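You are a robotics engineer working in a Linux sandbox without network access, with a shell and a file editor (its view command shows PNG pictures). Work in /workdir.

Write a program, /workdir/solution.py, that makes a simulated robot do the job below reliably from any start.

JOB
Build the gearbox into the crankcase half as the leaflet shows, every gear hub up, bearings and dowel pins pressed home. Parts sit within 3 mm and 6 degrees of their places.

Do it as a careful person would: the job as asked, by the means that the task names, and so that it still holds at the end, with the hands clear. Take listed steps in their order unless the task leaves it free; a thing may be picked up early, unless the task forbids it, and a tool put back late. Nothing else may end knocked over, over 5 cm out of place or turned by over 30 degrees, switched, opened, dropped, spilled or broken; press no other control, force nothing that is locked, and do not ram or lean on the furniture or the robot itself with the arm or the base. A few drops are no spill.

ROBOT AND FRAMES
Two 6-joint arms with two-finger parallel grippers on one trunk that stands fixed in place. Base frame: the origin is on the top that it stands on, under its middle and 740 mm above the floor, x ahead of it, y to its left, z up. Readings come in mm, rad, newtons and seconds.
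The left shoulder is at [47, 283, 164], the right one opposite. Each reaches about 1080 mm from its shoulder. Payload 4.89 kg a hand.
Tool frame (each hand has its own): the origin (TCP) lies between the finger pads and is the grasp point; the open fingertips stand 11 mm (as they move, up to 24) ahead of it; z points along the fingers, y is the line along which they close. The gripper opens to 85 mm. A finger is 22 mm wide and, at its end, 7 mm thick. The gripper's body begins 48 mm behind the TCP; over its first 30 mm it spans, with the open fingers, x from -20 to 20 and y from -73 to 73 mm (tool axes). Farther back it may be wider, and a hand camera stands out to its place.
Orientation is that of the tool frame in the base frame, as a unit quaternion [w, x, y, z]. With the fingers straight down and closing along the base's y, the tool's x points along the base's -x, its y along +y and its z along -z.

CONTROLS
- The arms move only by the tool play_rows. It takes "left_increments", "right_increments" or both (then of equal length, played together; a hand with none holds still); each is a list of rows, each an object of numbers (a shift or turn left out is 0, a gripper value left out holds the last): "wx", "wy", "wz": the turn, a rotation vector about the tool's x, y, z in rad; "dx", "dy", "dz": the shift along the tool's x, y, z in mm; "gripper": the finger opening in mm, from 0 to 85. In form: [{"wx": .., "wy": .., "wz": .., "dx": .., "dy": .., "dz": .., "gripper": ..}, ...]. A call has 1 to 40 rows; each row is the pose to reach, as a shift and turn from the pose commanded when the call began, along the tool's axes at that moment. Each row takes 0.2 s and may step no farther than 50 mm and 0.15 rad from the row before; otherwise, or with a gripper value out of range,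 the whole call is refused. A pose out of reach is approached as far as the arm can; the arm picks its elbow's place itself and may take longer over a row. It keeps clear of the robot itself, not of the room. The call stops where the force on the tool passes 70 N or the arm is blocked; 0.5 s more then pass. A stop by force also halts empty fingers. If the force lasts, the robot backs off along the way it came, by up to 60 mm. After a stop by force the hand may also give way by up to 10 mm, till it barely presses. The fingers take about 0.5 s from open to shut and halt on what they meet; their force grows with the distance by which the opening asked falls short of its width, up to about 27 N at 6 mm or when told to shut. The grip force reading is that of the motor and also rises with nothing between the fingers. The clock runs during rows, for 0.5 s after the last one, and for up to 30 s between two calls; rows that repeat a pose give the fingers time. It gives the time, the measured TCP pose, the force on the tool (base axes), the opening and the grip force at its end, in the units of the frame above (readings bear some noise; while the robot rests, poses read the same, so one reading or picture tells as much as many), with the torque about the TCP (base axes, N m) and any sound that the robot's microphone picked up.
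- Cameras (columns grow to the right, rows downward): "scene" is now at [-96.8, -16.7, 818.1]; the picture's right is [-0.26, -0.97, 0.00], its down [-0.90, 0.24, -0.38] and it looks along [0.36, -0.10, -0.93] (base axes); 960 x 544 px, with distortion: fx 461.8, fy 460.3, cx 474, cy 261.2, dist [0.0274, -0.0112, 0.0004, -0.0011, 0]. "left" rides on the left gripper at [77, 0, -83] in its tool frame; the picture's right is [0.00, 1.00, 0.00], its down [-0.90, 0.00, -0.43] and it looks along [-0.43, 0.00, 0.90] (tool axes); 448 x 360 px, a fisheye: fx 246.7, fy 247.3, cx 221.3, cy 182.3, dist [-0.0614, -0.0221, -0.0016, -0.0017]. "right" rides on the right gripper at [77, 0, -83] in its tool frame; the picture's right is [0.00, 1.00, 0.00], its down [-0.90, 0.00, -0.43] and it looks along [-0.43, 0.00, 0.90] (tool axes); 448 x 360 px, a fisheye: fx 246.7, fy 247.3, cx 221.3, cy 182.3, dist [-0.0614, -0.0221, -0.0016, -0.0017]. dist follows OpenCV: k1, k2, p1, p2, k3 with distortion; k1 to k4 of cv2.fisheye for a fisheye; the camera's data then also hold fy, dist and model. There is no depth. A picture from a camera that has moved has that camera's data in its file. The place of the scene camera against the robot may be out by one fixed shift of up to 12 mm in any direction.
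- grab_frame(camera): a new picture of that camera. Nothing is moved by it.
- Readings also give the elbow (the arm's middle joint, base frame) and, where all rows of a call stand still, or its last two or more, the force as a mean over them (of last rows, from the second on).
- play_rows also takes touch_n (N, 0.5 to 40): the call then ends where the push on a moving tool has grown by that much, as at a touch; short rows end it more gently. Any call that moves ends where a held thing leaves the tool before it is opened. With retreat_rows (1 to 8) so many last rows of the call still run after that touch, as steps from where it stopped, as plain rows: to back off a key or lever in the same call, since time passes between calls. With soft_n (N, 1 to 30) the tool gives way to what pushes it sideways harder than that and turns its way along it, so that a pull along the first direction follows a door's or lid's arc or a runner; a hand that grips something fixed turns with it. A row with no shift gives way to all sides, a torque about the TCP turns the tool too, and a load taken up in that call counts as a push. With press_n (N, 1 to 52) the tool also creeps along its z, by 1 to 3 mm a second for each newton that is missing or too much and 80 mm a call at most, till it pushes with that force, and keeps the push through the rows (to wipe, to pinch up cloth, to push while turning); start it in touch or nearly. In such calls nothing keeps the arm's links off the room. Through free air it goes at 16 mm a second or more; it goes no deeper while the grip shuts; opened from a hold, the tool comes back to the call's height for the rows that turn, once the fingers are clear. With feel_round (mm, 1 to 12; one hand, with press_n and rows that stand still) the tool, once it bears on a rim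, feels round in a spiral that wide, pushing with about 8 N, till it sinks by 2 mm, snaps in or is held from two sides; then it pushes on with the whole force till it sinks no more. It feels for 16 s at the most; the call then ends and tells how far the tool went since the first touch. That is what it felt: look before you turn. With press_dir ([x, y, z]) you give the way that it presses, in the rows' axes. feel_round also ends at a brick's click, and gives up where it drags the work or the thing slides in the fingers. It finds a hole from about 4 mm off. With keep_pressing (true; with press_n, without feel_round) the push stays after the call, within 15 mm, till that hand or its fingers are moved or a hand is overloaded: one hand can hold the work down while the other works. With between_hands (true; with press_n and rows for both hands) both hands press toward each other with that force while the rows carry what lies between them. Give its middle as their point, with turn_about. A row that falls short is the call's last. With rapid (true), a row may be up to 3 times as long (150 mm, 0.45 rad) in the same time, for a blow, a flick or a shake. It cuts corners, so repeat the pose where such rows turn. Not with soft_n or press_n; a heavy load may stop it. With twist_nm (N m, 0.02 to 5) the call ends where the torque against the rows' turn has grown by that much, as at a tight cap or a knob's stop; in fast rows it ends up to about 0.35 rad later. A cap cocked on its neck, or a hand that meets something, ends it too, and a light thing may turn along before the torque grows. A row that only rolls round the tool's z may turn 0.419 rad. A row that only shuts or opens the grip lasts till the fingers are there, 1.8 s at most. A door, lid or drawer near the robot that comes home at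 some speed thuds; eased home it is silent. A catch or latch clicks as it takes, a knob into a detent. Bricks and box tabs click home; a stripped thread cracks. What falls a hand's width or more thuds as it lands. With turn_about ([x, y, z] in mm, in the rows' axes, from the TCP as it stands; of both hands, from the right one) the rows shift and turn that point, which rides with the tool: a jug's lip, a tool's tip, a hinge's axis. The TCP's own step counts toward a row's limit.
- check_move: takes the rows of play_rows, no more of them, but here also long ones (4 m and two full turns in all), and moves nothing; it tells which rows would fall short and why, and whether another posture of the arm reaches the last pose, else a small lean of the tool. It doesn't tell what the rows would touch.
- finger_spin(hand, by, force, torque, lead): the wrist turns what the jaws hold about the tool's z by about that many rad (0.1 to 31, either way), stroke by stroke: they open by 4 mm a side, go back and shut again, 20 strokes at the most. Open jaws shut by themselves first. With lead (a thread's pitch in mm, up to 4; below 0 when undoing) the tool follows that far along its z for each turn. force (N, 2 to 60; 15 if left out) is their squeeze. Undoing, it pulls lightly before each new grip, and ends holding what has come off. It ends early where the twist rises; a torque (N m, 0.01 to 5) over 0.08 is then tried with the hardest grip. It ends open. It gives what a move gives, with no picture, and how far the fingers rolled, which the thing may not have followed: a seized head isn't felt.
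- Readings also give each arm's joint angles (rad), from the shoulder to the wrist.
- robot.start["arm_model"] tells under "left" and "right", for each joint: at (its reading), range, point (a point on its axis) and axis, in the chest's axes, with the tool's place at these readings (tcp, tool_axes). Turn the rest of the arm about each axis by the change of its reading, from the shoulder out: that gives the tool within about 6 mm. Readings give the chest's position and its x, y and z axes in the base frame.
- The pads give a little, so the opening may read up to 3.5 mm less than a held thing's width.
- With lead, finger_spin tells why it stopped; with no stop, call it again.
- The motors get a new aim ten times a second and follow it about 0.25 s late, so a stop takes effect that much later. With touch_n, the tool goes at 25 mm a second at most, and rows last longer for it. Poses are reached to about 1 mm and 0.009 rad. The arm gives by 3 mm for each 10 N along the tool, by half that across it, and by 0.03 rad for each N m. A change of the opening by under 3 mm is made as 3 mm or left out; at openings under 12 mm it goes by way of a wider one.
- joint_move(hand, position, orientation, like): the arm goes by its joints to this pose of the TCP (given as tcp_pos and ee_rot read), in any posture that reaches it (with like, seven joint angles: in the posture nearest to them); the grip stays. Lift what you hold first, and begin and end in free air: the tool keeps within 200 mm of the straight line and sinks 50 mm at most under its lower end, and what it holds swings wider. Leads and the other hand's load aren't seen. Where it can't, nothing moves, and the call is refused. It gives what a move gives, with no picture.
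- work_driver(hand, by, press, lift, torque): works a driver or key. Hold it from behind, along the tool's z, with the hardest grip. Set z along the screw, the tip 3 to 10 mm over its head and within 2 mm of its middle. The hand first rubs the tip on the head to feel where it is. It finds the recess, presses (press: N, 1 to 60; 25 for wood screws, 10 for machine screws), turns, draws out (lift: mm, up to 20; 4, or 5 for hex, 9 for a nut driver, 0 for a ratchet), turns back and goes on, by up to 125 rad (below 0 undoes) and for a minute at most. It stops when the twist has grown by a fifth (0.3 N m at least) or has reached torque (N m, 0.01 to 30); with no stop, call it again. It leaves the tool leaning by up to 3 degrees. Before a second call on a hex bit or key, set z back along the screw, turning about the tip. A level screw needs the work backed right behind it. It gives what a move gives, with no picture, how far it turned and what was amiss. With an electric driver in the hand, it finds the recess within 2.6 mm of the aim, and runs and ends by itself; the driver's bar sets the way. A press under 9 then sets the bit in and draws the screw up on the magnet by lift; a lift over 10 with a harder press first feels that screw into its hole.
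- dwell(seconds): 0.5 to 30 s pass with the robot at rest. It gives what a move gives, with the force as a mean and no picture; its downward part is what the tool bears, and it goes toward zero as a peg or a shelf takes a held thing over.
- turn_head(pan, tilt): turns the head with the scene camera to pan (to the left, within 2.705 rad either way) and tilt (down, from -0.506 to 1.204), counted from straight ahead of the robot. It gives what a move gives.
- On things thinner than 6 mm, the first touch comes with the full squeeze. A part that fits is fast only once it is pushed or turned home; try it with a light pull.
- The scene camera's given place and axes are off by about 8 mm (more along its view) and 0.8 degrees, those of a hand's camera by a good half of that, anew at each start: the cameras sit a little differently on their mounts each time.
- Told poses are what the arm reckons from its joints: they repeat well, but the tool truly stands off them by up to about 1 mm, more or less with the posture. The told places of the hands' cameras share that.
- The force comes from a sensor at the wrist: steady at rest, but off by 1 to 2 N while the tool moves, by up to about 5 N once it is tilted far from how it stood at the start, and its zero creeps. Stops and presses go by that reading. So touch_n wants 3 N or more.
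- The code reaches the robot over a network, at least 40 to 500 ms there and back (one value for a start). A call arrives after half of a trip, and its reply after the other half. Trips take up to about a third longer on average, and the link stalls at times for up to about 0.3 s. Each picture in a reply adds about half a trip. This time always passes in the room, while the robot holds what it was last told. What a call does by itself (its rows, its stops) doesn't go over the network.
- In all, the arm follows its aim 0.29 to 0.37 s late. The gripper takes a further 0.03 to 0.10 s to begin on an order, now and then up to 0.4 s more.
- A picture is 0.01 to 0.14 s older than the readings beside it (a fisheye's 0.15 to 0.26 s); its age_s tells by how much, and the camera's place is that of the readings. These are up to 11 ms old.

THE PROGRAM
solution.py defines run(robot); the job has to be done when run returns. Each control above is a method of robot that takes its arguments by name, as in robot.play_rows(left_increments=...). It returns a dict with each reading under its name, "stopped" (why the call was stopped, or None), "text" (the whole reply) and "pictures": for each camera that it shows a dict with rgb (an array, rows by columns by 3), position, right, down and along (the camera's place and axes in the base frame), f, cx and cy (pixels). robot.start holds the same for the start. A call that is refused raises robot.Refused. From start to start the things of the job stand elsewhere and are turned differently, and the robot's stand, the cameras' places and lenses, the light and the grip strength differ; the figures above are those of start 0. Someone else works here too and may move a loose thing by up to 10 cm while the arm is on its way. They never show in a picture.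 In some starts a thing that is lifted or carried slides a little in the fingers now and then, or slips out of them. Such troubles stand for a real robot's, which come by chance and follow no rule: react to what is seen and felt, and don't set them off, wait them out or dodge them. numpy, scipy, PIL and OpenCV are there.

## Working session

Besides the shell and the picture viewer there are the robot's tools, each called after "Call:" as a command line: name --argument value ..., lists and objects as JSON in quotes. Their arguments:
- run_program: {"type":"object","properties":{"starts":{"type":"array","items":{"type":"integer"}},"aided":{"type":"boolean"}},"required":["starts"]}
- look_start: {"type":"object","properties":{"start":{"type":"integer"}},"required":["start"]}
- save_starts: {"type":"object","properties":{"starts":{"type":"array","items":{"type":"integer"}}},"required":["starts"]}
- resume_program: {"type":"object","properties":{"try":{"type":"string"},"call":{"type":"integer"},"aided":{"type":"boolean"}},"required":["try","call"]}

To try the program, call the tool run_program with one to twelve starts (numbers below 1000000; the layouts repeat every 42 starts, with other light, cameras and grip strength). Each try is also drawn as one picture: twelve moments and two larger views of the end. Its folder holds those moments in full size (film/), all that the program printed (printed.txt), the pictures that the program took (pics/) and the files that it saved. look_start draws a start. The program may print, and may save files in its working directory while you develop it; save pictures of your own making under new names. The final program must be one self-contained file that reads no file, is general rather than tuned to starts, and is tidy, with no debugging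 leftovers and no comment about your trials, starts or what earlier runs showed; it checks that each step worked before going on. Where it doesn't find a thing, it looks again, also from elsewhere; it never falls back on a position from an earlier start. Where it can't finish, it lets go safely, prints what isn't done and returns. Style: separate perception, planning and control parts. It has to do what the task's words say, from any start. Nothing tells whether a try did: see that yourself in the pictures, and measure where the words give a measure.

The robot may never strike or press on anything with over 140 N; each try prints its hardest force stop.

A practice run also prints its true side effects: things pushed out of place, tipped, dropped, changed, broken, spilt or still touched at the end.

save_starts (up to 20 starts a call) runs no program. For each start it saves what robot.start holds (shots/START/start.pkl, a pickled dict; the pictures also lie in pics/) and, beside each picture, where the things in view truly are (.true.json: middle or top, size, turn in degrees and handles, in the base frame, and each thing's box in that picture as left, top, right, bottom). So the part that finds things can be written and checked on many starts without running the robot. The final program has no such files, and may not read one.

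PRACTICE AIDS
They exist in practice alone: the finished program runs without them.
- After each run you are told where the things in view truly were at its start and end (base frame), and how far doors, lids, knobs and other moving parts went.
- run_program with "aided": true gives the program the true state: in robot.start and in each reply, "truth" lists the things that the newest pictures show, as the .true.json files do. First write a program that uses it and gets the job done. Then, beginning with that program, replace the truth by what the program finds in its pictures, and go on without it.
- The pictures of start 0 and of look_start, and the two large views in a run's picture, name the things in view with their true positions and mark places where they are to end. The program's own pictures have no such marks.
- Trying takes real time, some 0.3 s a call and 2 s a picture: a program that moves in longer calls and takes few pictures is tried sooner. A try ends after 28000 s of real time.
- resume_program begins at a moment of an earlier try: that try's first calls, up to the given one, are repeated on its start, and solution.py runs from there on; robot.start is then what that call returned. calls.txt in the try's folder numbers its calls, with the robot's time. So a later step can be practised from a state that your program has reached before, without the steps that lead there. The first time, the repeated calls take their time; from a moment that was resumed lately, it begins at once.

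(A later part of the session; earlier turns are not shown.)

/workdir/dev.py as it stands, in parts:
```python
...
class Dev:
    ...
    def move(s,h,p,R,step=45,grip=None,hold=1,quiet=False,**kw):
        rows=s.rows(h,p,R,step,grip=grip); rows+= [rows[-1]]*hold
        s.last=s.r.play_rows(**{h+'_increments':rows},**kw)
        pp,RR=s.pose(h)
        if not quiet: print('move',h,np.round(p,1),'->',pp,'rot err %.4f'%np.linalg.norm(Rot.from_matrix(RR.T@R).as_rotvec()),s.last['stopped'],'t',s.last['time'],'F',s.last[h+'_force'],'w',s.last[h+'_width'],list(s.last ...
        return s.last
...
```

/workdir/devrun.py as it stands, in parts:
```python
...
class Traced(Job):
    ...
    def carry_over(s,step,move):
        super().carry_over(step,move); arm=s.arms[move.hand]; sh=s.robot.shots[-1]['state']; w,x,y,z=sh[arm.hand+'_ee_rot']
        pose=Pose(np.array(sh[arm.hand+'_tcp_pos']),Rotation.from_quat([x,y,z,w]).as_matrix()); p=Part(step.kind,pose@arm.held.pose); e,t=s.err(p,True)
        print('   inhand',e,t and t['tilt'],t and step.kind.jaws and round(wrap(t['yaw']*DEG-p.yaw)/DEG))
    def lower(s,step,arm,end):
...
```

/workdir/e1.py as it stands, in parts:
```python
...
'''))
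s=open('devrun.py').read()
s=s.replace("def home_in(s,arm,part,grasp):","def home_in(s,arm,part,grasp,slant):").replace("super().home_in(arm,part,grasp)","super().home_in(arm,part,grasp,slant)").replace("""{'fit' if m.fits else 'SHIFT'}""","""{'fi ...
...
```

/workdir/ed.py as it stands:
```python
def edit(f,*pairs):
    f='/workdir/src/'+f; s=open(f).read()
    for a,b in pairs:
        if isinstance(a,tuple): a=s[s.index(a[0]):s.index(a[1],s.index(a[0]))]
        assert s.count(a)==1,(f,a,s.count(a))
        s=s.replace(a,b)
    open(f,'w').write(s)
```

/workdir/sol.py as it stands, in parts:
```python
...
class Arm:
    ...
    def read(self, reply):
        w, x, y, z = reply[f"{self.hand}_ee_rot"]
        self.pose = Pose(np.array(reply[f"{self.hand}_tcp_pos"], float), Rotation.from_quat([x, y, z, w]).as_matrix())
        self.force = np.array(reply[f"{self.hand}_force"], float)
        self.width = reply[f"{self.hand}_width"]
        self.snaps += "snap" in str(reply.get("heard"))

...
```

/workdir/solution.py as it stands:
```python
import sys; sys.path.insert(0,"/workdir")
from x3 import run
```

```bash
cd /workdir && cat src/f_plan.py; cat lg.sh; cat build.py
```

```text
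# ======================================================================================
# Planning
# ======================================================================================

LOOK_LIFTS = (75.0, 32.0)       # heights over a grasp from which the hand looks at the part
DETOUR = 9.0                    # the cost of putting a part down and taking it again
POSTURE_WEIGHTS = np.array([400, 1, 1, 250, 250, 110.0])    # mm of travel that each unit counts as
FOLDED = np.array([0.0, 80.0, 670.0, 0.0, np.pi / 2, 0.0])      # the hand drawn up and in, clear of all else
SLANTS = (0.0, 12.0, 24.0)      # a leaning hand comes straight down, or else from so far behind its grasp
TABLE_GAP = 1.2                 # between the fingertips and the table where a lying part is taken
DOWEL_BITE = 6.5                # so much of a dowel's end lies between the pads at the least


@dataclass
class Move:
    """A part taken by one hand and brought somewhere."""
    hand: str
    grasp: Pose         # the tool where it takes the part
    held: Part          # the part in the tool's frame
    goal: Pose          # the part where it is let go
    cost: float
    fits: bool = True   # into the crankcase, or else onto the table
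    slant: float = 0.0  # of the way to the grasp and back

    def spent(self, failed):
        """Whether this very move has failed before, or two that came from the same side with the same hand."""
        alike = [move for move in failed if move.hand == self.hand and norm(move.grasp.p - self.grasp.p) < 12
                 and move.grasp.R[:, 2] @ self.grasp.R[:, 2] > np.cos(8 * DEG)]
        return len(alike) > 1 or any(move.grasp.R[:, 0] @ self.grasp.R[:, 0] > np.cos(15 * DEG) for move in alike)


def opening_for(part):
    return part.kind.grip + (18 if part.lying else 10)


def hover(tools, lift, slant=0.0):
    """Tool poses raised by lift; on the first part of that way a leaning hand draws back by slant."""
    lift, ahead = np.asarray(lift, float)[..., None], tools.R[..., 2] * [1, 1, 0]
    back = np.interp(lift, (4, LOOK_LIFTS[-1]), (0, slant)) * ahead / np.maximum(norm(ahead), 0.1)[..., None]
    places = tools.p + lift * UP - back
    return Pose(places, np.broadcast_to(tools.R, places.shape + (3,)))


def grasp_poses(part, turns, tilts):
    """Tool poses that take a part between level pads, the hand leaning by tilts about the closing line."""
    kind = part.kind
    R = rot(2, turns) @ rot(1, tilts) @ DOWN
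    slope, tip = np.sin(tilts), fingertip(kind.grip)
    if part.lying:
        # The pads reach as far past the axis as the table allows; leaning, they leave a dowel's far end free.
        spot = part.pose.apply([0, 0, 0.62 * kind.height if kind is DRUM else 0.5 * kind.height])
        depth = np.minimum((kind.radius - TABLE_GAP - 11 * np.abs(slope)) / np.cos(tilts), 11.0)
        half = 3.5 + (kind.height / 2 - 3.5) * np.abs(np.cos(turns - part.yaw))
        ahead = np.maximum(DOWEL_BITE - half - depth / (np.abs(slope) + 1e-9), 0) * (kind is DOWEL)
        spot = spot + R[..., 2] * [1, 1, 0] * (ahead / (np.abs(slope) + 1e-9))[..., None]
        return Pose(spot + R[..., 2] * (depth - tip)[..., None], R)
    shift = np.clip(slope * 24, -6, 6)      # the pads' low corner is brought toward the part's axis
    rise = kind.grip_z + np.abs(slope) * 11 - slope * shift
    end = part.pose.p + rise[..., None] * UP + R[..., 0] * shift[..., None]
    return Pose(end - tip * R[..., 2], R)


def held_as(part, tool):
    """A part in the tool's frame once the jaws have shut on it.

    They centre it and turn a lying part straight, unless they take it by its ends. Round parts count as
    turned with the hand, and a dowel's foot is the end that points away from the hand.
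    """
    kind, pose = part.kind, tool.inverse() @ part.pose
    middle, R, axis = pose.apply(kind.height / 2 * UP), pose.R, pose.R[:, 2]
    if not kind.jaws and abs(axis[1]) < 0.8:
        if part.lying:
            axis = np.sign(axis[0]) * np.array([tool.R[2, 2], 0, -tool.R[2, 0]]) * np.sign(tool.R[2, 2])
        if kind is DOWEL and axis[2] > 1e-6:
            axis = -axis
        R = rot(1, np.arctan2(axis[0], axis[2]))
    return Part(kind, Pose(middle * [1, 0, 1] - kind.height / 2 * R[:, 2], R))


def shortfall(gap, wanted):
    return np.maximum(wanted - gap, 0)


def tightness(arm, things, wanted=8):
    """The cost of a pose that leaves the arm and the hand these gaps."""
    return 0.3 * shortfall(arm, 15) + 2 * shortfall(arm, 0) + 0.8 * shortfall(things, wanted)


def least_cost(goals):
    return min((cost for found in goals.values() for cost, _ in found), default=0.0)


def travel_between(start, goal):
    return norm((goal - start) * POSTURE_WEIGHTS)


def straight(postures):
    """The legs of a route that goes straight from posture to posture."""
    return [np.linspace(start, end, 40) for start, end in zip(postures, postures[1:])]


class Planner:
    """Chooses hands, grasps, postures and routes in a room."""

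    def __init__(self, room):
        self.room = room
        self.hands = []         # those whose cameras are calibrated
        self.shunned = []       # (hand, posture) where an arm was blocked
        self.random = np.random.default_rng(0)
        self.parked = {hand: self.parking_places(hand) for hand in HANDS}

    # ---- postures

    def parking_places(self, hand):
        """The folded arm, swung as far to either side as it can go."""
        places = [FOLDED]
        for swings in (np.arange(-0.5, -2.6, -0.5), (0.5, 1.0)):
            postures = [np.r_[swing, FOLDED[1:]] for swing in swings]
            places += takewhile(lambda posture: self.room.arm_gap(hand, posture[None])[0] > 0, postures)
        return places

    def column_gaps(self, hand, tools, lifts, width, skip=None, slant=0.0):
        """Room to spare for the arm and for the hand, [lift, tool], as tools rise."""
        raised = hover(tools, np.reshape(lifts, (-1, 1)), slant)
        postures = posture_of(hand, raised)
        arm = self.room.arm_gap(hand, postures)
        things = np.full(arm.shape, -99.0)
        free = arm > -10
        if free.any():
            balls = Body(hand, postures[free]).balls(1)
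            beside = [self.room.arms_gap(hand, balls, idle) for idle in self.parked[other(hand)]]
            arm[free] = np.minimum(arm[free], np.max(beside, axis=0))
            things[free] = self.room.hand_gap(raised[free], width, skip=skip)
        return arm, things

    def idle_postures(self, hand, tools, now, start=None):
        """Where the other arm may stand while this hand passes these poses, the handiest first.

        Given the posture that the hand starts from, the straight way there is kept clear too, if that can be.
        """
        postures = np.array([posture_of(hand, tool) for tool in tools])
        balls = Body(hand, postures).balls(1)
        way = Body(hand, np.linspace(postures[0] if start is None else start, postures[0], 8)).balls(1)
        gap = lambda idle: min(self.room.arms_gap(hand, balls, idle).min(),
                               20 + 0.3 * self.room.arms_gap(hand, way, idle).min() if start is not None else np.inf)
        choices = sorted(self.parked[other(hand)], key=lambda idle: 5 * abs(idle[0] - now[0]) - min(gap(idle), 60))
        return [now] * bool(gap(now) >= min(max(map(gap, choices)) - 1, 30)) + choices[:3]

    def way_up(self, hand, tool, width, held):
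        """The lift and the slant by which the tool gets free, as far as the arm can follow."""
        wanted = self.room.safe_height(tool.p) - lowest(hand_and_load(tool, width, held))
        ways = []
        for slant in SLANTS:
            tools = hover(tool, np.linspace(0, max(wanted, 0), 16), slant)
            arm, foot = self.room.arm_gap(hand, posture_of(hand, tools)), foot_gap(hand_and_load(tools, width))
            free = (arm > min(arm[0] - 5, -12)) & (foot > min(foot[0] - 1, 0))
            ways.append((tools.p[np.cumprod(free).sum() - 1, 2] - tool.p[2], slant))
        return max(ways, key=lambda way: way[0] - 0.01 * way[1])

    # ---- grasps and places

    def grasp_gaps(self, hand, part, tools, slant=0.0):
        """Room to spare for the arm and for the open hand on their way down to these poses round a part."""
        lifts = (0.0, 6.0, 18.0, 52.0) + LOOK_LIFTS
        arm, things = self.column_gaps(hand, tools, lifts, opening_for(part) + 2, part, slant)
        return arm.min(0), np.minimum(things[0] + 6 * (things[0] > 0), things[1:].min(0))

    def grasps(self, hand, part, tilts, skews=(0,), slant=0.0):
        """The ways to take a part, cheapest first, as (cost, tilt, tool). Skewed jaws turn a lying part straight."""
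        turns = np.r_[skews, np.add(skews, 180)] * DEG if part.lying else TURNS
        turns, tilts = (a.ravel() for a in np.meshgrid(turns, np.array(tilts) * DEG))
        tools = grasp_poses(part, part.yaw + turns, tilts)
        arm, things = self.grasp_gaps(hand, part, tools, slant)
        askew = 15 * np.abs(wrap(turns, np.pi / 2)) * part.lying + 4 * (np.abs(wrap(turns, np.pi)) > 0.01)
        cost = tightness(arm, things) + askew * (part.lying or bool(part.kind.jaws)) + 0.1 * slant
        return [(cost[i], tilts[i], tools[i]) for i in np.argsort(cost) if arm[i] > -8 and things[i] > 0.5]

    def fittings(self, hand, step, held):
        """The ways to fit a held part, cheapest first, as (cost, pose of the part where it is let go)."""
        kind = step.kind
        seats = self.room.seat(step, turn=[0.0] if kind.jaws else TURNS)
        tools = seats @ held.pose.inverse()
        travel = step.entry - step.seat
        lifts = np.r_[np.linspace(0, travel, 9), travel + 14, SHAFT_TOP + 12 - step.seat]
        arm, things = np.min([self.column_gaps(hand, tools, lifts, kind.grip + spare) for spare in (0, 8)], axis=0)
        things = np.minimum.accumulate(things[::-1])[::-1]
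        level = np.argmax(things > 1.0, axis=0)
        each = np.arange(len(level))
        drop, things, arm = lifts[level], things[level, each], arm.min(0)
        cost = tightness(arm, things, 5) + 0.4 * drop
        allowed = {"gear": min(35, max(travel - 30, 0)), "dowel": 4.3}.get(kind.family, 0)
        return [(cost[i], seats[i].moved(drop[i] * UP)) for i in np.argsort(cost)
                if arm[i] > -8 and things[i] > 1.0 and drop[i] <= allowed]

    def standings(self, hand, part, held):
        """A way to stand a lying part up on the table, to be taken again from above, as (cost, pose of the part)."""
        for spot in self.open_spots(part)[:4]:
            for goal in self.set_downs(hand, part, held, level_pose(0, 0), spot):
                return [(DETOUR, goal)]
        return []

    def direct_moves(self, part, step, goals):
        """Moves that fit the part or stand it up, cheapest first. The goals of each hold are kept for further calls."""
        moves = []
        best_tilt = (50 if part.kind is DOWEL else 45) * part.lying
        for hand in self.hands:
            for cost, tilt, tool in self.grasps(hand, part, (-55, -45, -35, 35, 45, 55) if part.lying else (0,)):
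                held = held_as(part, tool)
                if held.pose.R[2, 2] > -0.5:
                    continue
                for fits in (True, False)[:1 + part.lying]:
                    hold = (hand, fits, *held.pose.R.round(2).ravel() + 0.0)
                    if hold not in goals:
                        goals[hold] = self.fittings(hand, step, held)[:1] if fits else self.standings(hand, part, held)
                    moves += [Move(hand, tool, held, goal, cost + more + 0.2 * abs(abs(tilt) / DEG - best_tilt), fits)
                              for more, goal in goals[hold]]
        return sorted(moves, key=lambda move: move.cost)

    def open_spots(self, part):
        """Free places on the table for a part, the handiest first."""
        room = self.room
        x, y = np.meshgrid(np.arange(-140, 200, 20.0), np.arange(-420, 460, 20.0))
        spots = room.case.apply(np.c_[x.ravel(), y.ravel(), np.zeros(x.size)])
        free = np.min([room.bare_round(spots, part), room.leaflet_distance(spots) - 30,
                       norm(spots - room.case.apply([20, 0, 0])) - 120], axis=0)
        bases = np.array([norm(spots - at_height(SHOULDER_AT @ flip, 0)) for flip in (np.eye(3), MIRROR)])
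        cost = (shortfall(free - part.span, 55) + 0.5 * shortfall(bases.min(0), 330) + shortfall(norm(spots), 190)
                + 0.03 * norm(spots - part.middle))
        chosen = []
        for i in np.argsort(cost):
            if free[i] - part.span > 15 and all(norm(spots[i] - spot) > 70 for spot in chosen):
                chosen.append(spots[i])
        return chosen[:8]

    def set_downs(self, hand, part, held, resting, spot):
        """Poses in which a held part can be put on a spot, the same way up as in a resting pose; roomiest first."""
        turned = rot(2, TURNS)
        offset = resting.p - at_height(Part(part.kind, resting).middle, 0)
        goals = Pose(spot + turned @ offset, turned @ resting.R)
        arm, things = self.grasp_gaps(hand, part, goals @ held.pose.inverse())
        return [goals[i] for i in np.argsort(-np.minimum(arm, 40)) if arm[i] > 2 and things[i] > 3]

    def shifting_move(self, part, step, goals, failed):
        """The cheapest move that brings an awkward part to a spot from where it is handy to fit, if there is one."""
        skews = (-30, -20, -10, 0, 10, 20, 30, 80, 90, 100) if part.kind is DOWEL else (0,)
        grasps = sorted(((cost + 0.3 * abs(tilt) / DEG, hand, tool, slant) for hand in self.hands for slant in SLANTS
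                         for cost, tilt, tool in self.grasps(hand, part, range(-60, 61, 10), skews, slant)),
                        key=lambda grasp: grasp[0])
        spots, verdicts, tried = self.open_spots(part), {}, list(failed)

        def handy(number, goal):
            turn = round(Part(part.kind, goal).yaw / (20 * DEG)) if part.lying or part.kind.jaws else 0
            if (number, turn) not in verdicts:
                pose, part.pose = part.pose, goal
                moves = self.direct_moves(part, step, goals)
                part.pose = pose
                verdicts[number, turn] = bool(moves) and moves[0].cost < least_cost(goals) + DETOUR / 2
            return verdicts[number, turn]

        for cost, hand, tool, slant in grasps:
            held = held_as(part, tool)
            move = Move(hand, tool, held, None, cost + DETOUR, False, slant)
            if len(tried) < 30 and not move.spent(tried):
                tried.append(move)
                for number, spot in enumerate(spots):
                    for goal in self.set_downs(hand, part, held, tool @ held.pose, spot):
                        if handy(number, goal):
                            return replace(move, goal=goal)
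        return None

    def best_move(self, part, step, failed):
        """The best move with this part for a step, given those that have failed; None if there is none."""
        goals = {}
        moves = [move for move in self.direct_moves(part, step, goals) if not move.spent(failed)]
        if part.lying and sum(move.fits for move in failed) > 1:       # slanted holds have had their chances
            moves = [move for move in moves if not move.fits] or moves
        if not moves or moves[0].cost > least_cost(goals) + DETOUR:
            shift = self.shifting_move(part, step, goals, failed)
            if shift and (not moves or moves[0].cost > least_cost(goals) + shift.cost):
                return shift
        return moves[0] if moves else None

    def presses(self, step, width, hand, now):
        """Hands and upright tool poses with the fingertips on top of a fitted part; those near this pose come first."""
        top = self.room.seat(step, step.top + fingertip(width)).p
        tools = Pose(np.array([top] * len(TURNS)), rot(2, TURNS + (now @ Pose(0 * UP, DOWN)).yaw) @ DOWN)
        found = []
        for each in self.hands:
            arm, things = self.column_gaps(each, tools, (1.5, 15.0, 40.0), width)
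            arm, things = arm.min(0), things.min(0)
            cost = tightness(arm, things, 4) + 3 * np.abs(wrap(TURNS)) + 5 * (TURNS > 0) + 20 * (each != hand)
            found += [(cost[i], each, tools[i]) for i in np.flatnonzero((arm > -8) & (things > 0.5))]
        return [choice[1:] for choice in sorted(found, key=lambda choice: choice[0])]

    # ---- views

    def views(self, hand, target, distances, tilts):
        """Tool poses from which the hand's camera looks down at a point."""
        turns, tilts, distances = (a.ravel() for a in np.meshgrid(TURNS, np.array(tilts) * DEG, distances))
        R = rot(2, turns) @ rot(1, tilts) @ DOWN
        along = R @ CAMERA_IN_TOOL.R[:, 2]
        tools = Pose(target - along * distances[:, None] - R @ CAMERA_IN_TOOL.p, R)
        arm, things = self.column_gaps(hand, tools, (0.0,), 85.0)
        high = lowest(hand_and_load(tools, 85.0)) > TRAVEL_FLOOR
        return [tools[i] for i in np.flatnonzero((arm[0] > 2) & (things[0] > 22) & high & (along[:, 2] < -0.65))]

    def views_of_table(self, target, postures):
        """Hands and tool poses with a free line of sight to a spot on the table, the best first."""
        found = []
        for hand in self.hands:
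            for tool in self.views(hand, target, np.array([235.0, 320.0]), range(-60, 61, 15)):
                eye, posture = (tool @ CAMERA_IN_TOOL).p, posture_of(hand, tool)
                sight = (np.linspace(eye, target, 9)[2:-1], np.full(6, 12.0))
                fixed = min(capsule_gap(sight, list(MAST) + Body(hand, posture).links[:5]),
                            self.room.arms_gap(hand, sight, None), box_distance(sight[0], *MAST_PLATE).min() - 12,
                            self.room.leaflet_distance(sight[0]).min() - 12)
                cost = (shortfall(fixed, 30) * 8 + norm(eye - target) + norm(eye[:2] - target[:2])
                        + 0.05 * travel_between(postures[hand], posture))
                found.append((cost, hand, tool))
        return [choice[1:] for choice in sorted(found, key=lambda choice: choice[0])]

    def views_round(self, hand, target, count):
        """Views of a point with the fingers as upright as may be, spread over the wrist's range."""
        for tilts, distances in (((0,), (205, 250)), ((-15, 0, 15), (205, 250)), (range(-60, 61, 15), (230, 300))):
            tools = self.views(hand, target, np.array(distances, float), tilts)
            turns = np.array([posture_of(hand, tool)[5] for tool in tools])
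            if len(tools) >= count and np.ptp(turns) > 2.5:
                break
        if not tools:
            return []
        spread = min(np.ptp(turns), 2 * np.pi * (count - 1) / count)
        wanted = (turns.min() + turns.max()) / 2 + np.linspace(-spread / 2, spread / 2, count)
        heights = np.array([tool.p[2] for tool in tools])
        return [tools[np.argmin(np.abs(turns - turn) + 0.002 * (-1) ** k * heights)] for k, turn in enumerate(wanted)]

    # ---- routes

    def free_space(self, hand, ends, idle, width, held, floor):
        """A test of which postures are free on a way between two ends. Raises NoWay if the goal is not."""
        def gaps(postures):
            tools = Body(hand, postures).tool
            arm = np.min([self.room.arm_gap(hand, postures, idle)]
                         + [travel_between(postures, bad) - 50 for each, bad in self.shunned if each == hand], axis=0)
            return np.stack([arm, self.room.hand_gap(tools, width, held) - 12,
                             lowest(hand_and_load(tools, width, held)) - floor], -1)

        def free(postures):
            # Close to an end the arm may be as tight as it is there.
            near = np.clip(1.5 - travel_between(postures[:, None], ends) / 100, 0, 1)
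            return np.all(gaps(postures) + (near[..., None] * owed).max(1) >= 0, axis=-1)

        owed = np.clip(1.0 - gaps(ends), 0, 200)
        if owed[1, 0] > 13:
            raise NoWay(f"the {hand} arm has no room there")
        return free

    def carrying_route(self, hand, start, goal, idle, held):
        """A route on which a load stays low, over bare table, and rises only close to its goal; None if there is none."""
        room, width = self.room, held.kind.grip
        free = self.free_space(hand, np.array([start, goal]), idle, width, held, CARRY_FLOOR - 5)
        height = lambda tools: lowest(hand_and_load(tools, width, held))
        load = lambda tools: (tools.p + tools.R @ held.middle) * [1, 1, 0]
        risk = lambda spots, spread: np.exp(-np.maximum(room.bare_round(spots) - held.span, 0) / spread)
        first, last = Body(hand, start).tool, Body(hand, goal).tool
        if height(first) > TRAVEL_FLOOR or not any(each.kind is DRUM for each in [held, *room.loose, *room.built]):
            return None

        # Gates are spots round the goal where the load may rise.
        rise = (height(last) - CARRY_FLOOR) * (height(last) > CARRY_FLOOR + 10)
        offsets = np.vstack([circle(distance, 18) for distance in range(40, 240, 15)]) if rise else np.zeros((1, 3))
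        high = Pose(last.p + offsets, np.array([last.R] * len(offsets)))
        tops, gates = posture_of(hand, high), posture_of(hand, high.moved(-rise * UP))
        usable = np.flatnonzero(free(tops) & free(gates))
        spots = load(high)[usable]
        crossing = (risk(np.linspace(spots, load(last), 12), 20).mean(0) + 0.1) * norm(offsets[usable])

        # Curves lead from the start to each gate, bent to either side.
        shares = np.linspace(0, 1, 24)
        bends = np.array([(a * (1 - shares) + b * shares) * np.sin(np.pi * shares)
                          for a in range(-150, 151, 50) for b in range(-150, 151, 50)])[..., None]
        chords = (spots - load(first))[:, None, None]
        curves = load(first) + shares[:, None] * chords + bends * np.cross(UP, chords) / (norm(chords)[..., None] + 20)
        costs = ((risk(curves[:, :, 1:], 10) + 0.15) * norm(np.diff(curves, axis=2))).sum(2)
        costs += (2 * crossing + 0.5 * rise * risk(spots, 25))[:, None]
        heights = np.interp(shares, (0, 0.2, 1), (height(first), CARRY_FLOOR, height(last) - rise))
        for _ in range(40 if len(usable) else 0):
            gate, bend = np.unravel_index(np.argmin(costs), costs.shape)
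            tools = Body(hand, np.linspace(start, gates[usable[gate]], len(shares))).tool
            shifts = curves[gate, bend] - load(tools) + (heights - height(tools))[:, None] * UP
            low = posture_of(hand, tools.moved(shifts))
            ending = straight([low[-1], tops[usable[gate]], goal]) if rise else []
            bad = ~free(low) | (np.abs(np.diff(joints_of(low), axis=0, append=joints_of(low[-1:]))).max(1) > 0.5)
            if bad.any():
                costs += 100 * (norm(curves[:, :, 1:-1, None] - curves[gate, bend, bad]) < 20).any((2, 3))
                costs[gate, bend] = np.inf
            elif all(free(leg[::2]).all() for leg in ending):
                return [low] + ending
            else:
                costs[gate] = np.inf
        return None

    def route(self, hand, start, goal, idle, width, held=None):
        """The legs of a way from start to goal, each a close row of postures. Raises NoWay if there is none."""
        legs = held and self.carrying_route(hand, start, goal, idle, held)
        if legs:
            return legs
        ends = np.array([start, goal])
        free = self.free_space(hand, ends, idle, width, held, TRAVEL_FLOOR)
        passable = lambda a, b: free(np.linspace(a, b, int(travel_between(a, b) / 10) + 2)).all()
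        if passable(start, goal):
            return straight(ends)
        for wildness in (0.0, 1.0, 2.0):
            nodes = self.waypoints(start, goal, wildness, held is not None)
            nodes = np.vstack([ends, nodes[free(nodes)]])
            lengths = travel_between(nodes[:, None], nodes) + 40
            sound = set()
            for _ in range(250):
                before = dijkstra(lengths, indices=1, return_predecessors=True)[1]
                if before[0] < 0:
                    break
                path = [0]
                while path[-1] != 1:
                    path.append(before[path[-1]])
                for edge in set(zip(path, path[1:])) - sound:
                    if passable(*nodes[list(edge)]):
                        sound.add(edge)
                    else:
                        lengths[edge] = lengths[edge[::-1]] = 0
                if sound.issuperset(zip(path, path[1:])):
                    return straight(nodes[path])
        raise NoWay(f"the {hand} arm has no way there")

    def waypoints(self, start, goal, wildness, holding):
        """Postures to go by: above and beside the straight way, and scattered more widely if asked."""
        nodes = []
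        for share, turned in ((0, 0), (0, 1), (0.5, 0.5), (1, 0), (1, 1)):
            base = start + (goal - start) * [share, share, share, turned, turned, turned]
            nodes += [base + [0, out, up, 0, 0, 0] for out in (-120, 0, 120) for up in (0, 50, 120, 220, 350)]
        nodes = np.array(nodes)
        spread = wildness * np.array([0.3, 90, 60, 0.1 if holding else 0.25, 0.1 if holding else 0.25, 0.5])
        return np.vstack([nodes, nodes + self.random.normal(size=nodes.shape) * spread]) if wildness else nodes
#!/bin/bash
grep -v "^      \[.*[0-9]  *$\|^      \[.*pic\|TOUCH *$\|^dumped" runs/$1/log.txt | cut -c1-${2:-260}
import glob,sys
src=''.join(open(f).read() for f in sorted(glob.glob('/workdir/src/*.py')))
open('/workdir/sol.py','w').write(src)
if 'final' in sys.argv: open('/workdir/solution.py','w').write(src)
```

```bash
cd /workdir && python build.py && printf 'import sys; sys.path.insert(0,"/workdir")\nfrom devrun import full as run\n' > solution.py && python - <<'E'
from ed import edit
s=open('devrun.py').read()
s=s.replace("""        super().carry_over(step,move); arm=s.arms[move.hand]; sh=""","""        super().carry_over(step,move)
        if step.kind.bore: return
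        arm=s.arms[move.hand]; sh=""")
open('devrun.py','w').write(s)
E
cat src/b_robot.py
```

```text
# ======================================================================================
# Models: the robot and the room
# ======================================================================================

SHOULDER_AT = np.array([60.0, 420.0, 164.0])    # the left arm; the right one is its mirror image
MIRROR = np.diag([1.0, -1.0, 1.0])
UPPER_ARM, FOREARM, SIDE_OFFSET, WRIST, HAND_LENGTH = 425.0, 392.0, 134.0, 100.0, 242.0
JOINT_LOW = np.array([-2.917, -1.608, 0.3, -1.102, 0.37, -2.934])      # short of the stops and of stretched postures
JOINT_HIGH = np.array([2.917, 1.905, 2.757, 4.715, 2.77, 2.934])
CAMERA_IN_TOOL = Pose(np.array([77.0, 0.0, -83.0]),
                      np.array([[0, 1, 0], [-0.9026, 0, -0.4305], [-0.4305, 0, 0.9026]]).T)
MAST = (((0, 0, 0), (0, 0, 8), 50), ((-5, 0, 100), (-165, 0, 850), 20), ((-120, 0, 830), (-120, 0, 850), 70))
MAST_PLATE = ((-110, -27, 45), (62, 27, 102))
LEAFLET_HALF, LEAFLET_SLOPE = 210.0, 1.98     # half its width, and how steeply its sheet rises from its foot
ARM_GAP, MAST_GAP, ROOM_GAP = 25.0, 14.0, 20.0      # what an arm keeps from either arm, the mast and the furniture
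TRAVEL_FLOOR = 72.0                           # hands travel above the tallest loose part, wherever it may stand
CARRY_FLOOR = 32.0                            # loads are carried lower, so that they do not fall far if they slip


def other(hand):
    return HANDS[1 - HANDS.index(hand)]


def fingertip(width):
    """How far the fingertips stand ahead of the TCP at this opening."""
    return np.sqrt(57.5 ** 2 - (width / 2 - 5.7) ** 2) - 33


def posture_of(hand, pose):
    """The arm's posture for a tool pose: (swing, wrist out, wrist up, pitch, wrist turn, tool turn)."""
    p, R = (pose.p @ MIRROR, MIRROR @ pose.R @ MIRROR) if hand == "right" else (pose.p, pose.R)
    d = p - HAND_LENGTH * R[..., 2] - SHOULDER_AT
    out = np.sqrt(np.maximum(d[..., 0] ** 2 + d[..., 1] ** 2 - SIDE_OFFSET ** 2, 0.0))
    swing = wrap(-np.arctan2(d[..., 1], d[..., 0]) - np.arctan2(SIDE_OFFSET, out))
    rest = rot(2, swing) @ R @ DOWN
    pitch = np.arctan2(rest[..., 0, 2], rest[..., 2, 2])
    posture = np.stack([swing, out - WRIST * np.cos(pitch), d[..., 2] + WRIST * np.sin(pitch), pitch,
                        np.arccos(np.clip(rest[..., 1, 2], -1, 1)),
                        np.arctan2(rest[..., 1, 0], rest[..., 1, 1])], -1)
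    return np.where((out > 0)[..., None], posture, [0, 0, 0, 0, 0, 0])


def joints_of(posture):
    swing, out, up, pitch, wrist, tool = np.moveaxis(posture, -1, 0)
    bend = (out ** 2 + up ** 2 - UPPER_ARM ** 2 - FOREARM ** 2) / (2 * UPPER_ARM * FOREARM)
    elbow = np.arccos(np.clip(bend, -1, 1))
    lift = np.arctan2(out, up) - np.arctan2(FOREARM * np.sin(elbow), UPPER_ARM + FOREARM * np.cos(elbow))
    return np.stack([swing, lift, elbow, lift + elbow - pitch, wrist, tool], -1)


def reach_gap(posture):
    """Ample where the joints are within their ranges; else below zero, the more so the farther out they are."""
    joints = joints_of(posture)
    spare = np.minimum(joints - JOINT_LOW, JOINT_HIGH - joints).min(-1)
    return np.where(spare > 0, 99.0, 200 * spare - 20)


class Body:
    """An arm in one or many postures: its tool's pose and its links as capsules."""

    def __init__(self, hand, posture):
        swing, lift, elbow, _, wrist, tool = np.moveaxis(joints_of(posture), -1, 0)
        pitch, turn = posture[..., 3], rot(2, -swing)
        flip = MIRROR if hand == "right" else np.eye(3)
        side = turn[..., 1] @ flip
        along = lambda a: (np.sin(a)[..., None] * turn[..., 0] + np.cos(a)[..., None] * UP) @ flip
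        upper, fore, link = along(lift), along(lift + elbow), along(pitch + np.pi / 2)
        R = flip @ turn @ rot(1, pitch) @ rot(0, wrist - np.pi / 2) @ rot(2, tool) @ DOWN @ flip
        base = SHOULDER_AT @ flip + 0 * side
        joint = base + UPPER_ARM * upper - 7 * side
        first = joint + FOREARM * fore
        second = first - 127 * side
        third = second + WRIST * link
        self.tool = Pose(third + HAND_LENGTH * R[..., 2], R)
        at = lambda *point: self.tool.p + R @ np.array(point, float)
        self.links = [
            (base - 160 * UP, base + 20 * UP, 60), (base - 38 * side, base - 158 * side, 60),
            (base - 138 * side, base - 138 * side + 400 * upper, 50), (joint - 20 * side, joint - 140 * side, 55),
            (joint + 10 * fore, joint + 390 * fore, 38), (first + 20 * side, first - 120 * side, 40),
            (second - 10 * link, second + 110 * link, 40), (at(0, 0, -262), at(0, 0, -100), 39),
            (at(45, 0, -105), at(85, 0, -98), 18), (at(-40, 0, -100), at(-40, 0, -105), 22),
            (at(0, -58, -80), at(0, 58, -80), 18), (at(0, -58, -42), at(0, 58, -42), 16),
            (at(0, -48, 0), at(0, 48, 0), 11)]

    def balls(self, first, last=13):
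        """Some of the links as rows of balls: centres and radii."""
        counts = (3, 3, 9, 3, 11, 4, 4, 6, 3, 1, 5, 5, 5)
        centres, radii = [], []
        for (start, end, radius), count in list(zip(self.links, counts))[first:last]:
            centres += [start + share * (end - start) for share in np.linspace(0, 1, count)]
            radii += [radius] * count
        return np.stack(centres, -2), np.array(radii, float)


def hand_balls(width):
    """The gripper in detail, as balls (x, y, z, radius) in the tool's frame."""
    half, tip, balls = width / 2, fingertip(width), []
    for side in (-1, 1):
        for x in (-10, -5, 0, 5, 10):
            balls += [(x, side * (half + out), tip - back, 1) for out, back in
                      ((1, 1), (6, 1), (12, 6), (1, 12), (12, 14), (12, 24), (1, 24), (1, 36))]
        for share in np.linspace(0, 1, 4):
            y, z = (half + 20) * (1 - share) + 60 * share, (tip - 44) * (1 - share) - 66 * share
            balls += [(x, side * y, z, 10) for x in (-9, 9)]
        balls += [(x, side * (half + 14), tip - 33, 7) for x in (-7, 7)]
        balls += [(0, side * 55, -50, 19)] * bool(width > 50)
    balls += [(x, y, -58, 10) for x in (-18, 0, 18) for y in (-28, -14, 0, 14, 28)]
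    balls += [(0, 0, -100, 39), (0, 0, -140, 39), (85, 0, -98, 21), (58, 0, -105, 18), (0, 0, -200, 41),
              (-44, -9, -97, 15), (-44, 9, -97, 15), (-44, 0, -112, 19)]
    return np.array(balls, float)


def finger_balls(tool, width):
    """Balls that cover the fingers in the hand camera's picture: centres and radii."""
    balls = hand_balls(width)
    balls = balls[balls[:, 2] > -70]
    balls[:, 1] += 3 * np.sign(balls[:, 1]) * (balls[:, 2] > -40)
    return tool.apply(balls[:, :3]), balls[:, 3] + 3


def mast_balls():
    """The mast and the arms' feet as balls that cover them in a picture: centres and radii."""
    balls = [(0, 0, z, 54) for z in (0, 25)] + [(x, 0, z, 34) for x in range(-100, 55, 15) for z in (70, 95)]
    balls += [(-5 - 160 * share, 0, 100 + 750 * share, 24) for share in np.linspace(0, 0.7, 24)]
    foot = [(0, 0, z, 68) for z in (60, 100, 140, 184)] + [(x, y, 10, 14) for x, y, _ in circle(64, 30)]
    foot += [(x, y, 26, 34) for x, y, _ in circle(42, 12)]
    balls += [(SHOULDER_AT[0] + x, side * SHOULDER_AT[1] + y, z, radius) for x, y, z, radius in foot for side in (-1, 1)]
    balls = np.array(balls, float)
    return balls[:, :3], balls[:, 3]


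def part_balls(part):
    """A held part as balls; its pose is given in the tool's frame."""
    kind = part.kind
    ring = circle(kind.radius - 4, 12)
    points = np.vstack([ring + z * UP for z in np.arange(4, kind.height, 12)])
    if kind.jaws:
        points = np.vstack([points, [(x, y, 4) for x, y in ((20, 0), (35, 0), (52, 17), (52, -17))]])
    return np.c_[part.pose.apply(points), np.full(len(points), 4.0)]


def hand_and_load(tool, width, held=None):
    """The gripper and what it holds as balls in the room: centres and radii."""
    balls = hand_balls(width) if held is None else np.vstack([hand_balls(width), part_balls(held)])
    return tool.p[..., None, :] + balls[:, :3] @ np.swapaxes(tool.R, -1, -2), balls[:, 3]


def lowest(balls):
    centres, radii = balls
    return (centres[..., 2] - radii).min(-1)


def capsule_gap(balls, capsules):
    """The least distance between balls and capsules; both may vary from posture to posture."""
    centres, radii = balls
    gap = np.inf
    for start, end, radius in capsules:
        start = np.asarray(start, float)[..., None, :]
        axis, offset = np.asarray(end, float)[..., None, :] - start, centres - start
        share = np.clip(np.sum(offset * axis, -1) / np.sum(axis * axis, -1), 0, 1)
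        gap = np.minimum(gap, (norm(offset - share[..., None] * axis) - radii).min(-1) - radius)
    return gap


def foot_gap(balls):
    """How far balls are outside the bulge round either arm's foot, which the robot lets no hand enter."""
    centres, radii = balls
    out = np.hypot(centres[..., 0] - SHOULDER_AT[0], np.abs(centres[..., 1]) - SHOULDER_AT[1])
    return (np.hypot(np.maximum(out - 50, 0), centres[..., 2] - 55) - radii).min(-1) - 51


def box_distance(points, low, high):
    outside = np.maximum(np.subtract(low, points), np.subtract(points, high))
    return norm(np.maximum(outside, 0)) + np.minimum(outside.max(-1), 0)


def prism_distance(sideways, above):
    return np.where((sideways > 0) & (above > 0), np.hypot(sideways, above), np.maximum(sideways, above))


class Room:
    """What stands round the robot. The furniture is fixed against the crankcase."""

    WALLS = (((440, -2000, -900), (900, 2000, 2000)),           # behind the table
             ((-2000, 775, -900), (900, 1200, 2000)),           # to the left
             ((-2000, 370, -900), (-340, 1200, 240)))           # tool cabinet
    FURNITURE = WALLS + (((-2000, 370, -900), (-620, 1200, 520)),   # tool box on the cabinet
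                         ((-70, -1500, -50), (240, -470, 35)),      # parts of the neighbouring job
                         ((-70, -1500, -50), (240, -740, 110)),
                         ((215, -1500, -50), (440, -650, 280)))     # its leaflet
    OUTLINE = Grid((20, 0), 200, 1.0)

    def __init__(self, case):
        self.case = case
        self.leaflet_from_case = level_pose(215, -15)   # until it is found, it counts as wide and near
        self.leaflet_half = 280.0
        self.loose = []                                 # parts on the table
        self.doubted = []                               # sightings that came to nothing
        self.built = []                                 # steps that are done
        inside = (self.OUTLINE.paint([(1, rim_outline())], 1)[0] > 0.5).astype(np.uint8)
        self.rim = (cv2.distanceTransform(1 - inside, cv2.DIST_L2, 0) - cv2.distanceTransform(inside, cv2.DIST_L2, 0))

    @property
    def leaflet(self):
        """The pose of the middle of the leaflet's foot."""
        return self.case @ self.leaflet_from_case

    def safe_height(self, point):
        """The height from which a hand over this point is free to go its way."""
        x, y, _ = self.case.inverse().apply(point)
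        return SHAFT_TOP + 10 if -60 < x < 130 and abs(y) < 65 else TRAVEL_FLOOR + 3

    def seat(self, step, z=None, turn=0.0):
        """The pose of a step's part over its place, its foot at height z."""
        z = step.seat if z is None else z
        turn = np.asarray(turn, float)
        place = self.case.apply(at_height(step.place, z))
        return Pose(place + np.zeros(turn.shape + (3,)), rot(2, self.case.yaw + step.yaw + turn))

    def table_grid(self, step):
        return Grid(self.case.apply([40, 150, 0]), (410, 640), step, 8.0)

    def on_table(self, points):
        """Which points are on the part of the table that belongs to this job."""
        x, y, _ = np.moveaxis(self.case.inverse().apply(points), -1, 0)
        return (x > -355) & (x < 425) & (y < 760) & ((y > -485) | (x < -70))

    def solids(self):
        """The crankcase and the leaflet as convex pieces, each given by its corners."""
        prism = lambda outline, top: np.vstack([np.c_[outline[:, :2], np.full(len(outline), z)] for z in (0, top)])
        pieces = [prism(rim_outline(-3), RIM_Z), prism(np.array([(-42, -110), (-42, 104), (70, 104), (70, -110)]), 16)]
        pieces += [prism(circle(radius, 12)[:, :2] + place, top) for place, radius, top in
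                   ((THIN, 28, SHAFT_TOP), (THICK, 30, SHAFT_TOP), (RAIL, 9, RAIL_TOP), (SOCKET, 16, RAIL_TOP),
                    (DOWEL_HOLES[0], 10, 62), (DOWEL_HOLES[1], 10, 62))]
        tent = [(x, side * (self.leaflet_half + 6), z) for side in (-1, 1) for x, z in ((-8, 0), (134, 270), (200, 0))]
        return [self.case.apply(piece) for piece in pieces] + [self.leaflet.apply(tent)]

    def columns(self, skip=None):
        posts = [(THIN, 7.5, SHOULDER), (THIN, 6, SHAFT_TOP), (THICK, 10, SHOULDER), (THICK, 8.5, SHAFT_TOP),
                 (RAIL, 5, RAIL_TOP), (SOCKET, 13, SOCKET_TOP)]
        posts += [(hole, 7, RIM_Z) for hole in BOLT_HOLES] + [(hole, 9.5, RIM_Z) for hole in DOWEL_HOLES]
        found = [(*self.case.apply(at_height(place, 0))[:2], radius, top) for place, radius, top in posts]
        for part in self.loose + [Part(step.kind, self.seat(step)) for step in self.built]:
            if part is not skip:
                found += part.columns()
        return np.array(found)

    def bare_round(self, points, skip=None):
        """How far the table is bare round points on it."""
        local = self.case.inverse().apply(points) * [1, 1, 0]
        gaps = [norm(points[..., :2] - (x, y)) - radius for x, y, radius, _ in self.columns(skip)]
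        gaps += [norm(local[..., :2] - (x, y)) - radius for x, y, radius in RIM_CIRCLES]
        return np.min(gaps + [box_distance(local, *BASE_PLATE), self.leaflet_distance(points * [1, 1, 0])], axis=0)

    def leaflet_distance(self, points):
        x, y, z = np.moveaxis(self.leaflet.inverse().apply(points), -1, 0)
        face = np.maximum(0.45 * z - 0.89 * x, z - 270)
        return prism_distance(np.abs(y) - self.leaflet_half, face)

    def furniture_gap(self, balls):
        centres, radii = balls
        local = self.case.inverse().apply(centres)
        gaps = [box_distance(local, low, high) for low, high in self.FURNITURE]
        gaps += [self.leaflet_distance(centres), centres[..., 2], box_distance(centres, *MAST_PLATE) + 8]
        return (np.min(gaps, axis=0) - radii).min(-1)

    def things_gap(self, balls, skip=None):
        """The least distance of balls from the table and what stands on it."""
        centres, radii = balls
        gaps = np.minimum(centres[..., 2], self.leaflet_distance(centres) - 4)
        low = centres[..., 2] - radii < SHAFT_TOP + 40
        if low.any():
            points = centres[low]
            local = self.case.inverse().apply(points)
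            cells = np.clip(np.round(local[:, :2] - self.OUTLINE.origin), 0, len(self.rim) - 1).astype(int)
            wall = self.rim[cells[:, 1], cells[:, 0]]
            near = np.min([prism_distance(np.maximum(wall, -wall - RIM_WIDTH), points[:, 2] - RIM_Z),
                           prism_distance(wall, points[:, 2] - 26),
                           box_distance(local, *BASE_PLATE),
                           box_distance(points, *MAST_PLATE) - 5], axis=0)
            least, most = points.min(0) - 60, points.max(0) + 60
            for x, y, radius, top in self.columns(skip):
                if least[0] < x + radius and x - radius < most[0] and least[1] < y + radius and y - radius < most[1]:
                    sideways = np.hypot(points[:, 0] - x, points[:, 1] - y) - radius
                    near = np.minimum(near, prism_distance(sideways, points[:, 2] - top))
            gaps[low] = np.minimum(gaps[low], near)
        return (gaps - radii).min(-1)

    def hand_gap(self, tool, width, held=None, skip=None):
        """The room to spare for the gripper and its load."""
        centres, radii = hand_and_load(tool, width, held)
        local = self.case.inverse().apply(centres)
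        walls = [(box_distance(local, low, high) - radii).min(-1) - 10 for low, high in self.WALLS]
        return np.min([self.things_gap((centres, radii), skip), foot_gap(hand_and_load(tool, width)), *walls], axis=0)

    def arm_gap(self, hand, posture, idle=None):
        """The arm's room to spare from itself, the mast, the furniture and the other arm (given its posture)."""
        body = Body(hand, posture)
        far, wrists = body.balls(5), body.balls(1, 7)
        gaps = [reach_gap(posture),
                capsule_gap(far, body.links[:3]) - ARM_GAP,
                capsule_gap(body.balls(4, 5), body.links[:2]) - ARM_GAP,
                capsule_gap(body.balls(8), body.links[4:5]) - ARM_GAP,
                capsule_gap(body.balls(1), MAST) - MAST_GAP,
                self.furniture_gap(wrists) - ROOM_GAP,
                self.furniture_gap(body.balls(7, 10)) - 4,
                self.things_gap(body.balls(2, 7)) - 15,
                self.arms_gap(hand, body.balls(1), idle)]
        return np.min(gaps, axis=0)

    @staticmethod
    def arms_gap(hand, balls, idle):
        links = Body(other(hand), np.array([0, 300, 300, 0, 1.5, 0.]) if idle is None else idle).links
        return capsule_gap(balls, links[:1] if idle is None else links) - ARM_GAP
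```

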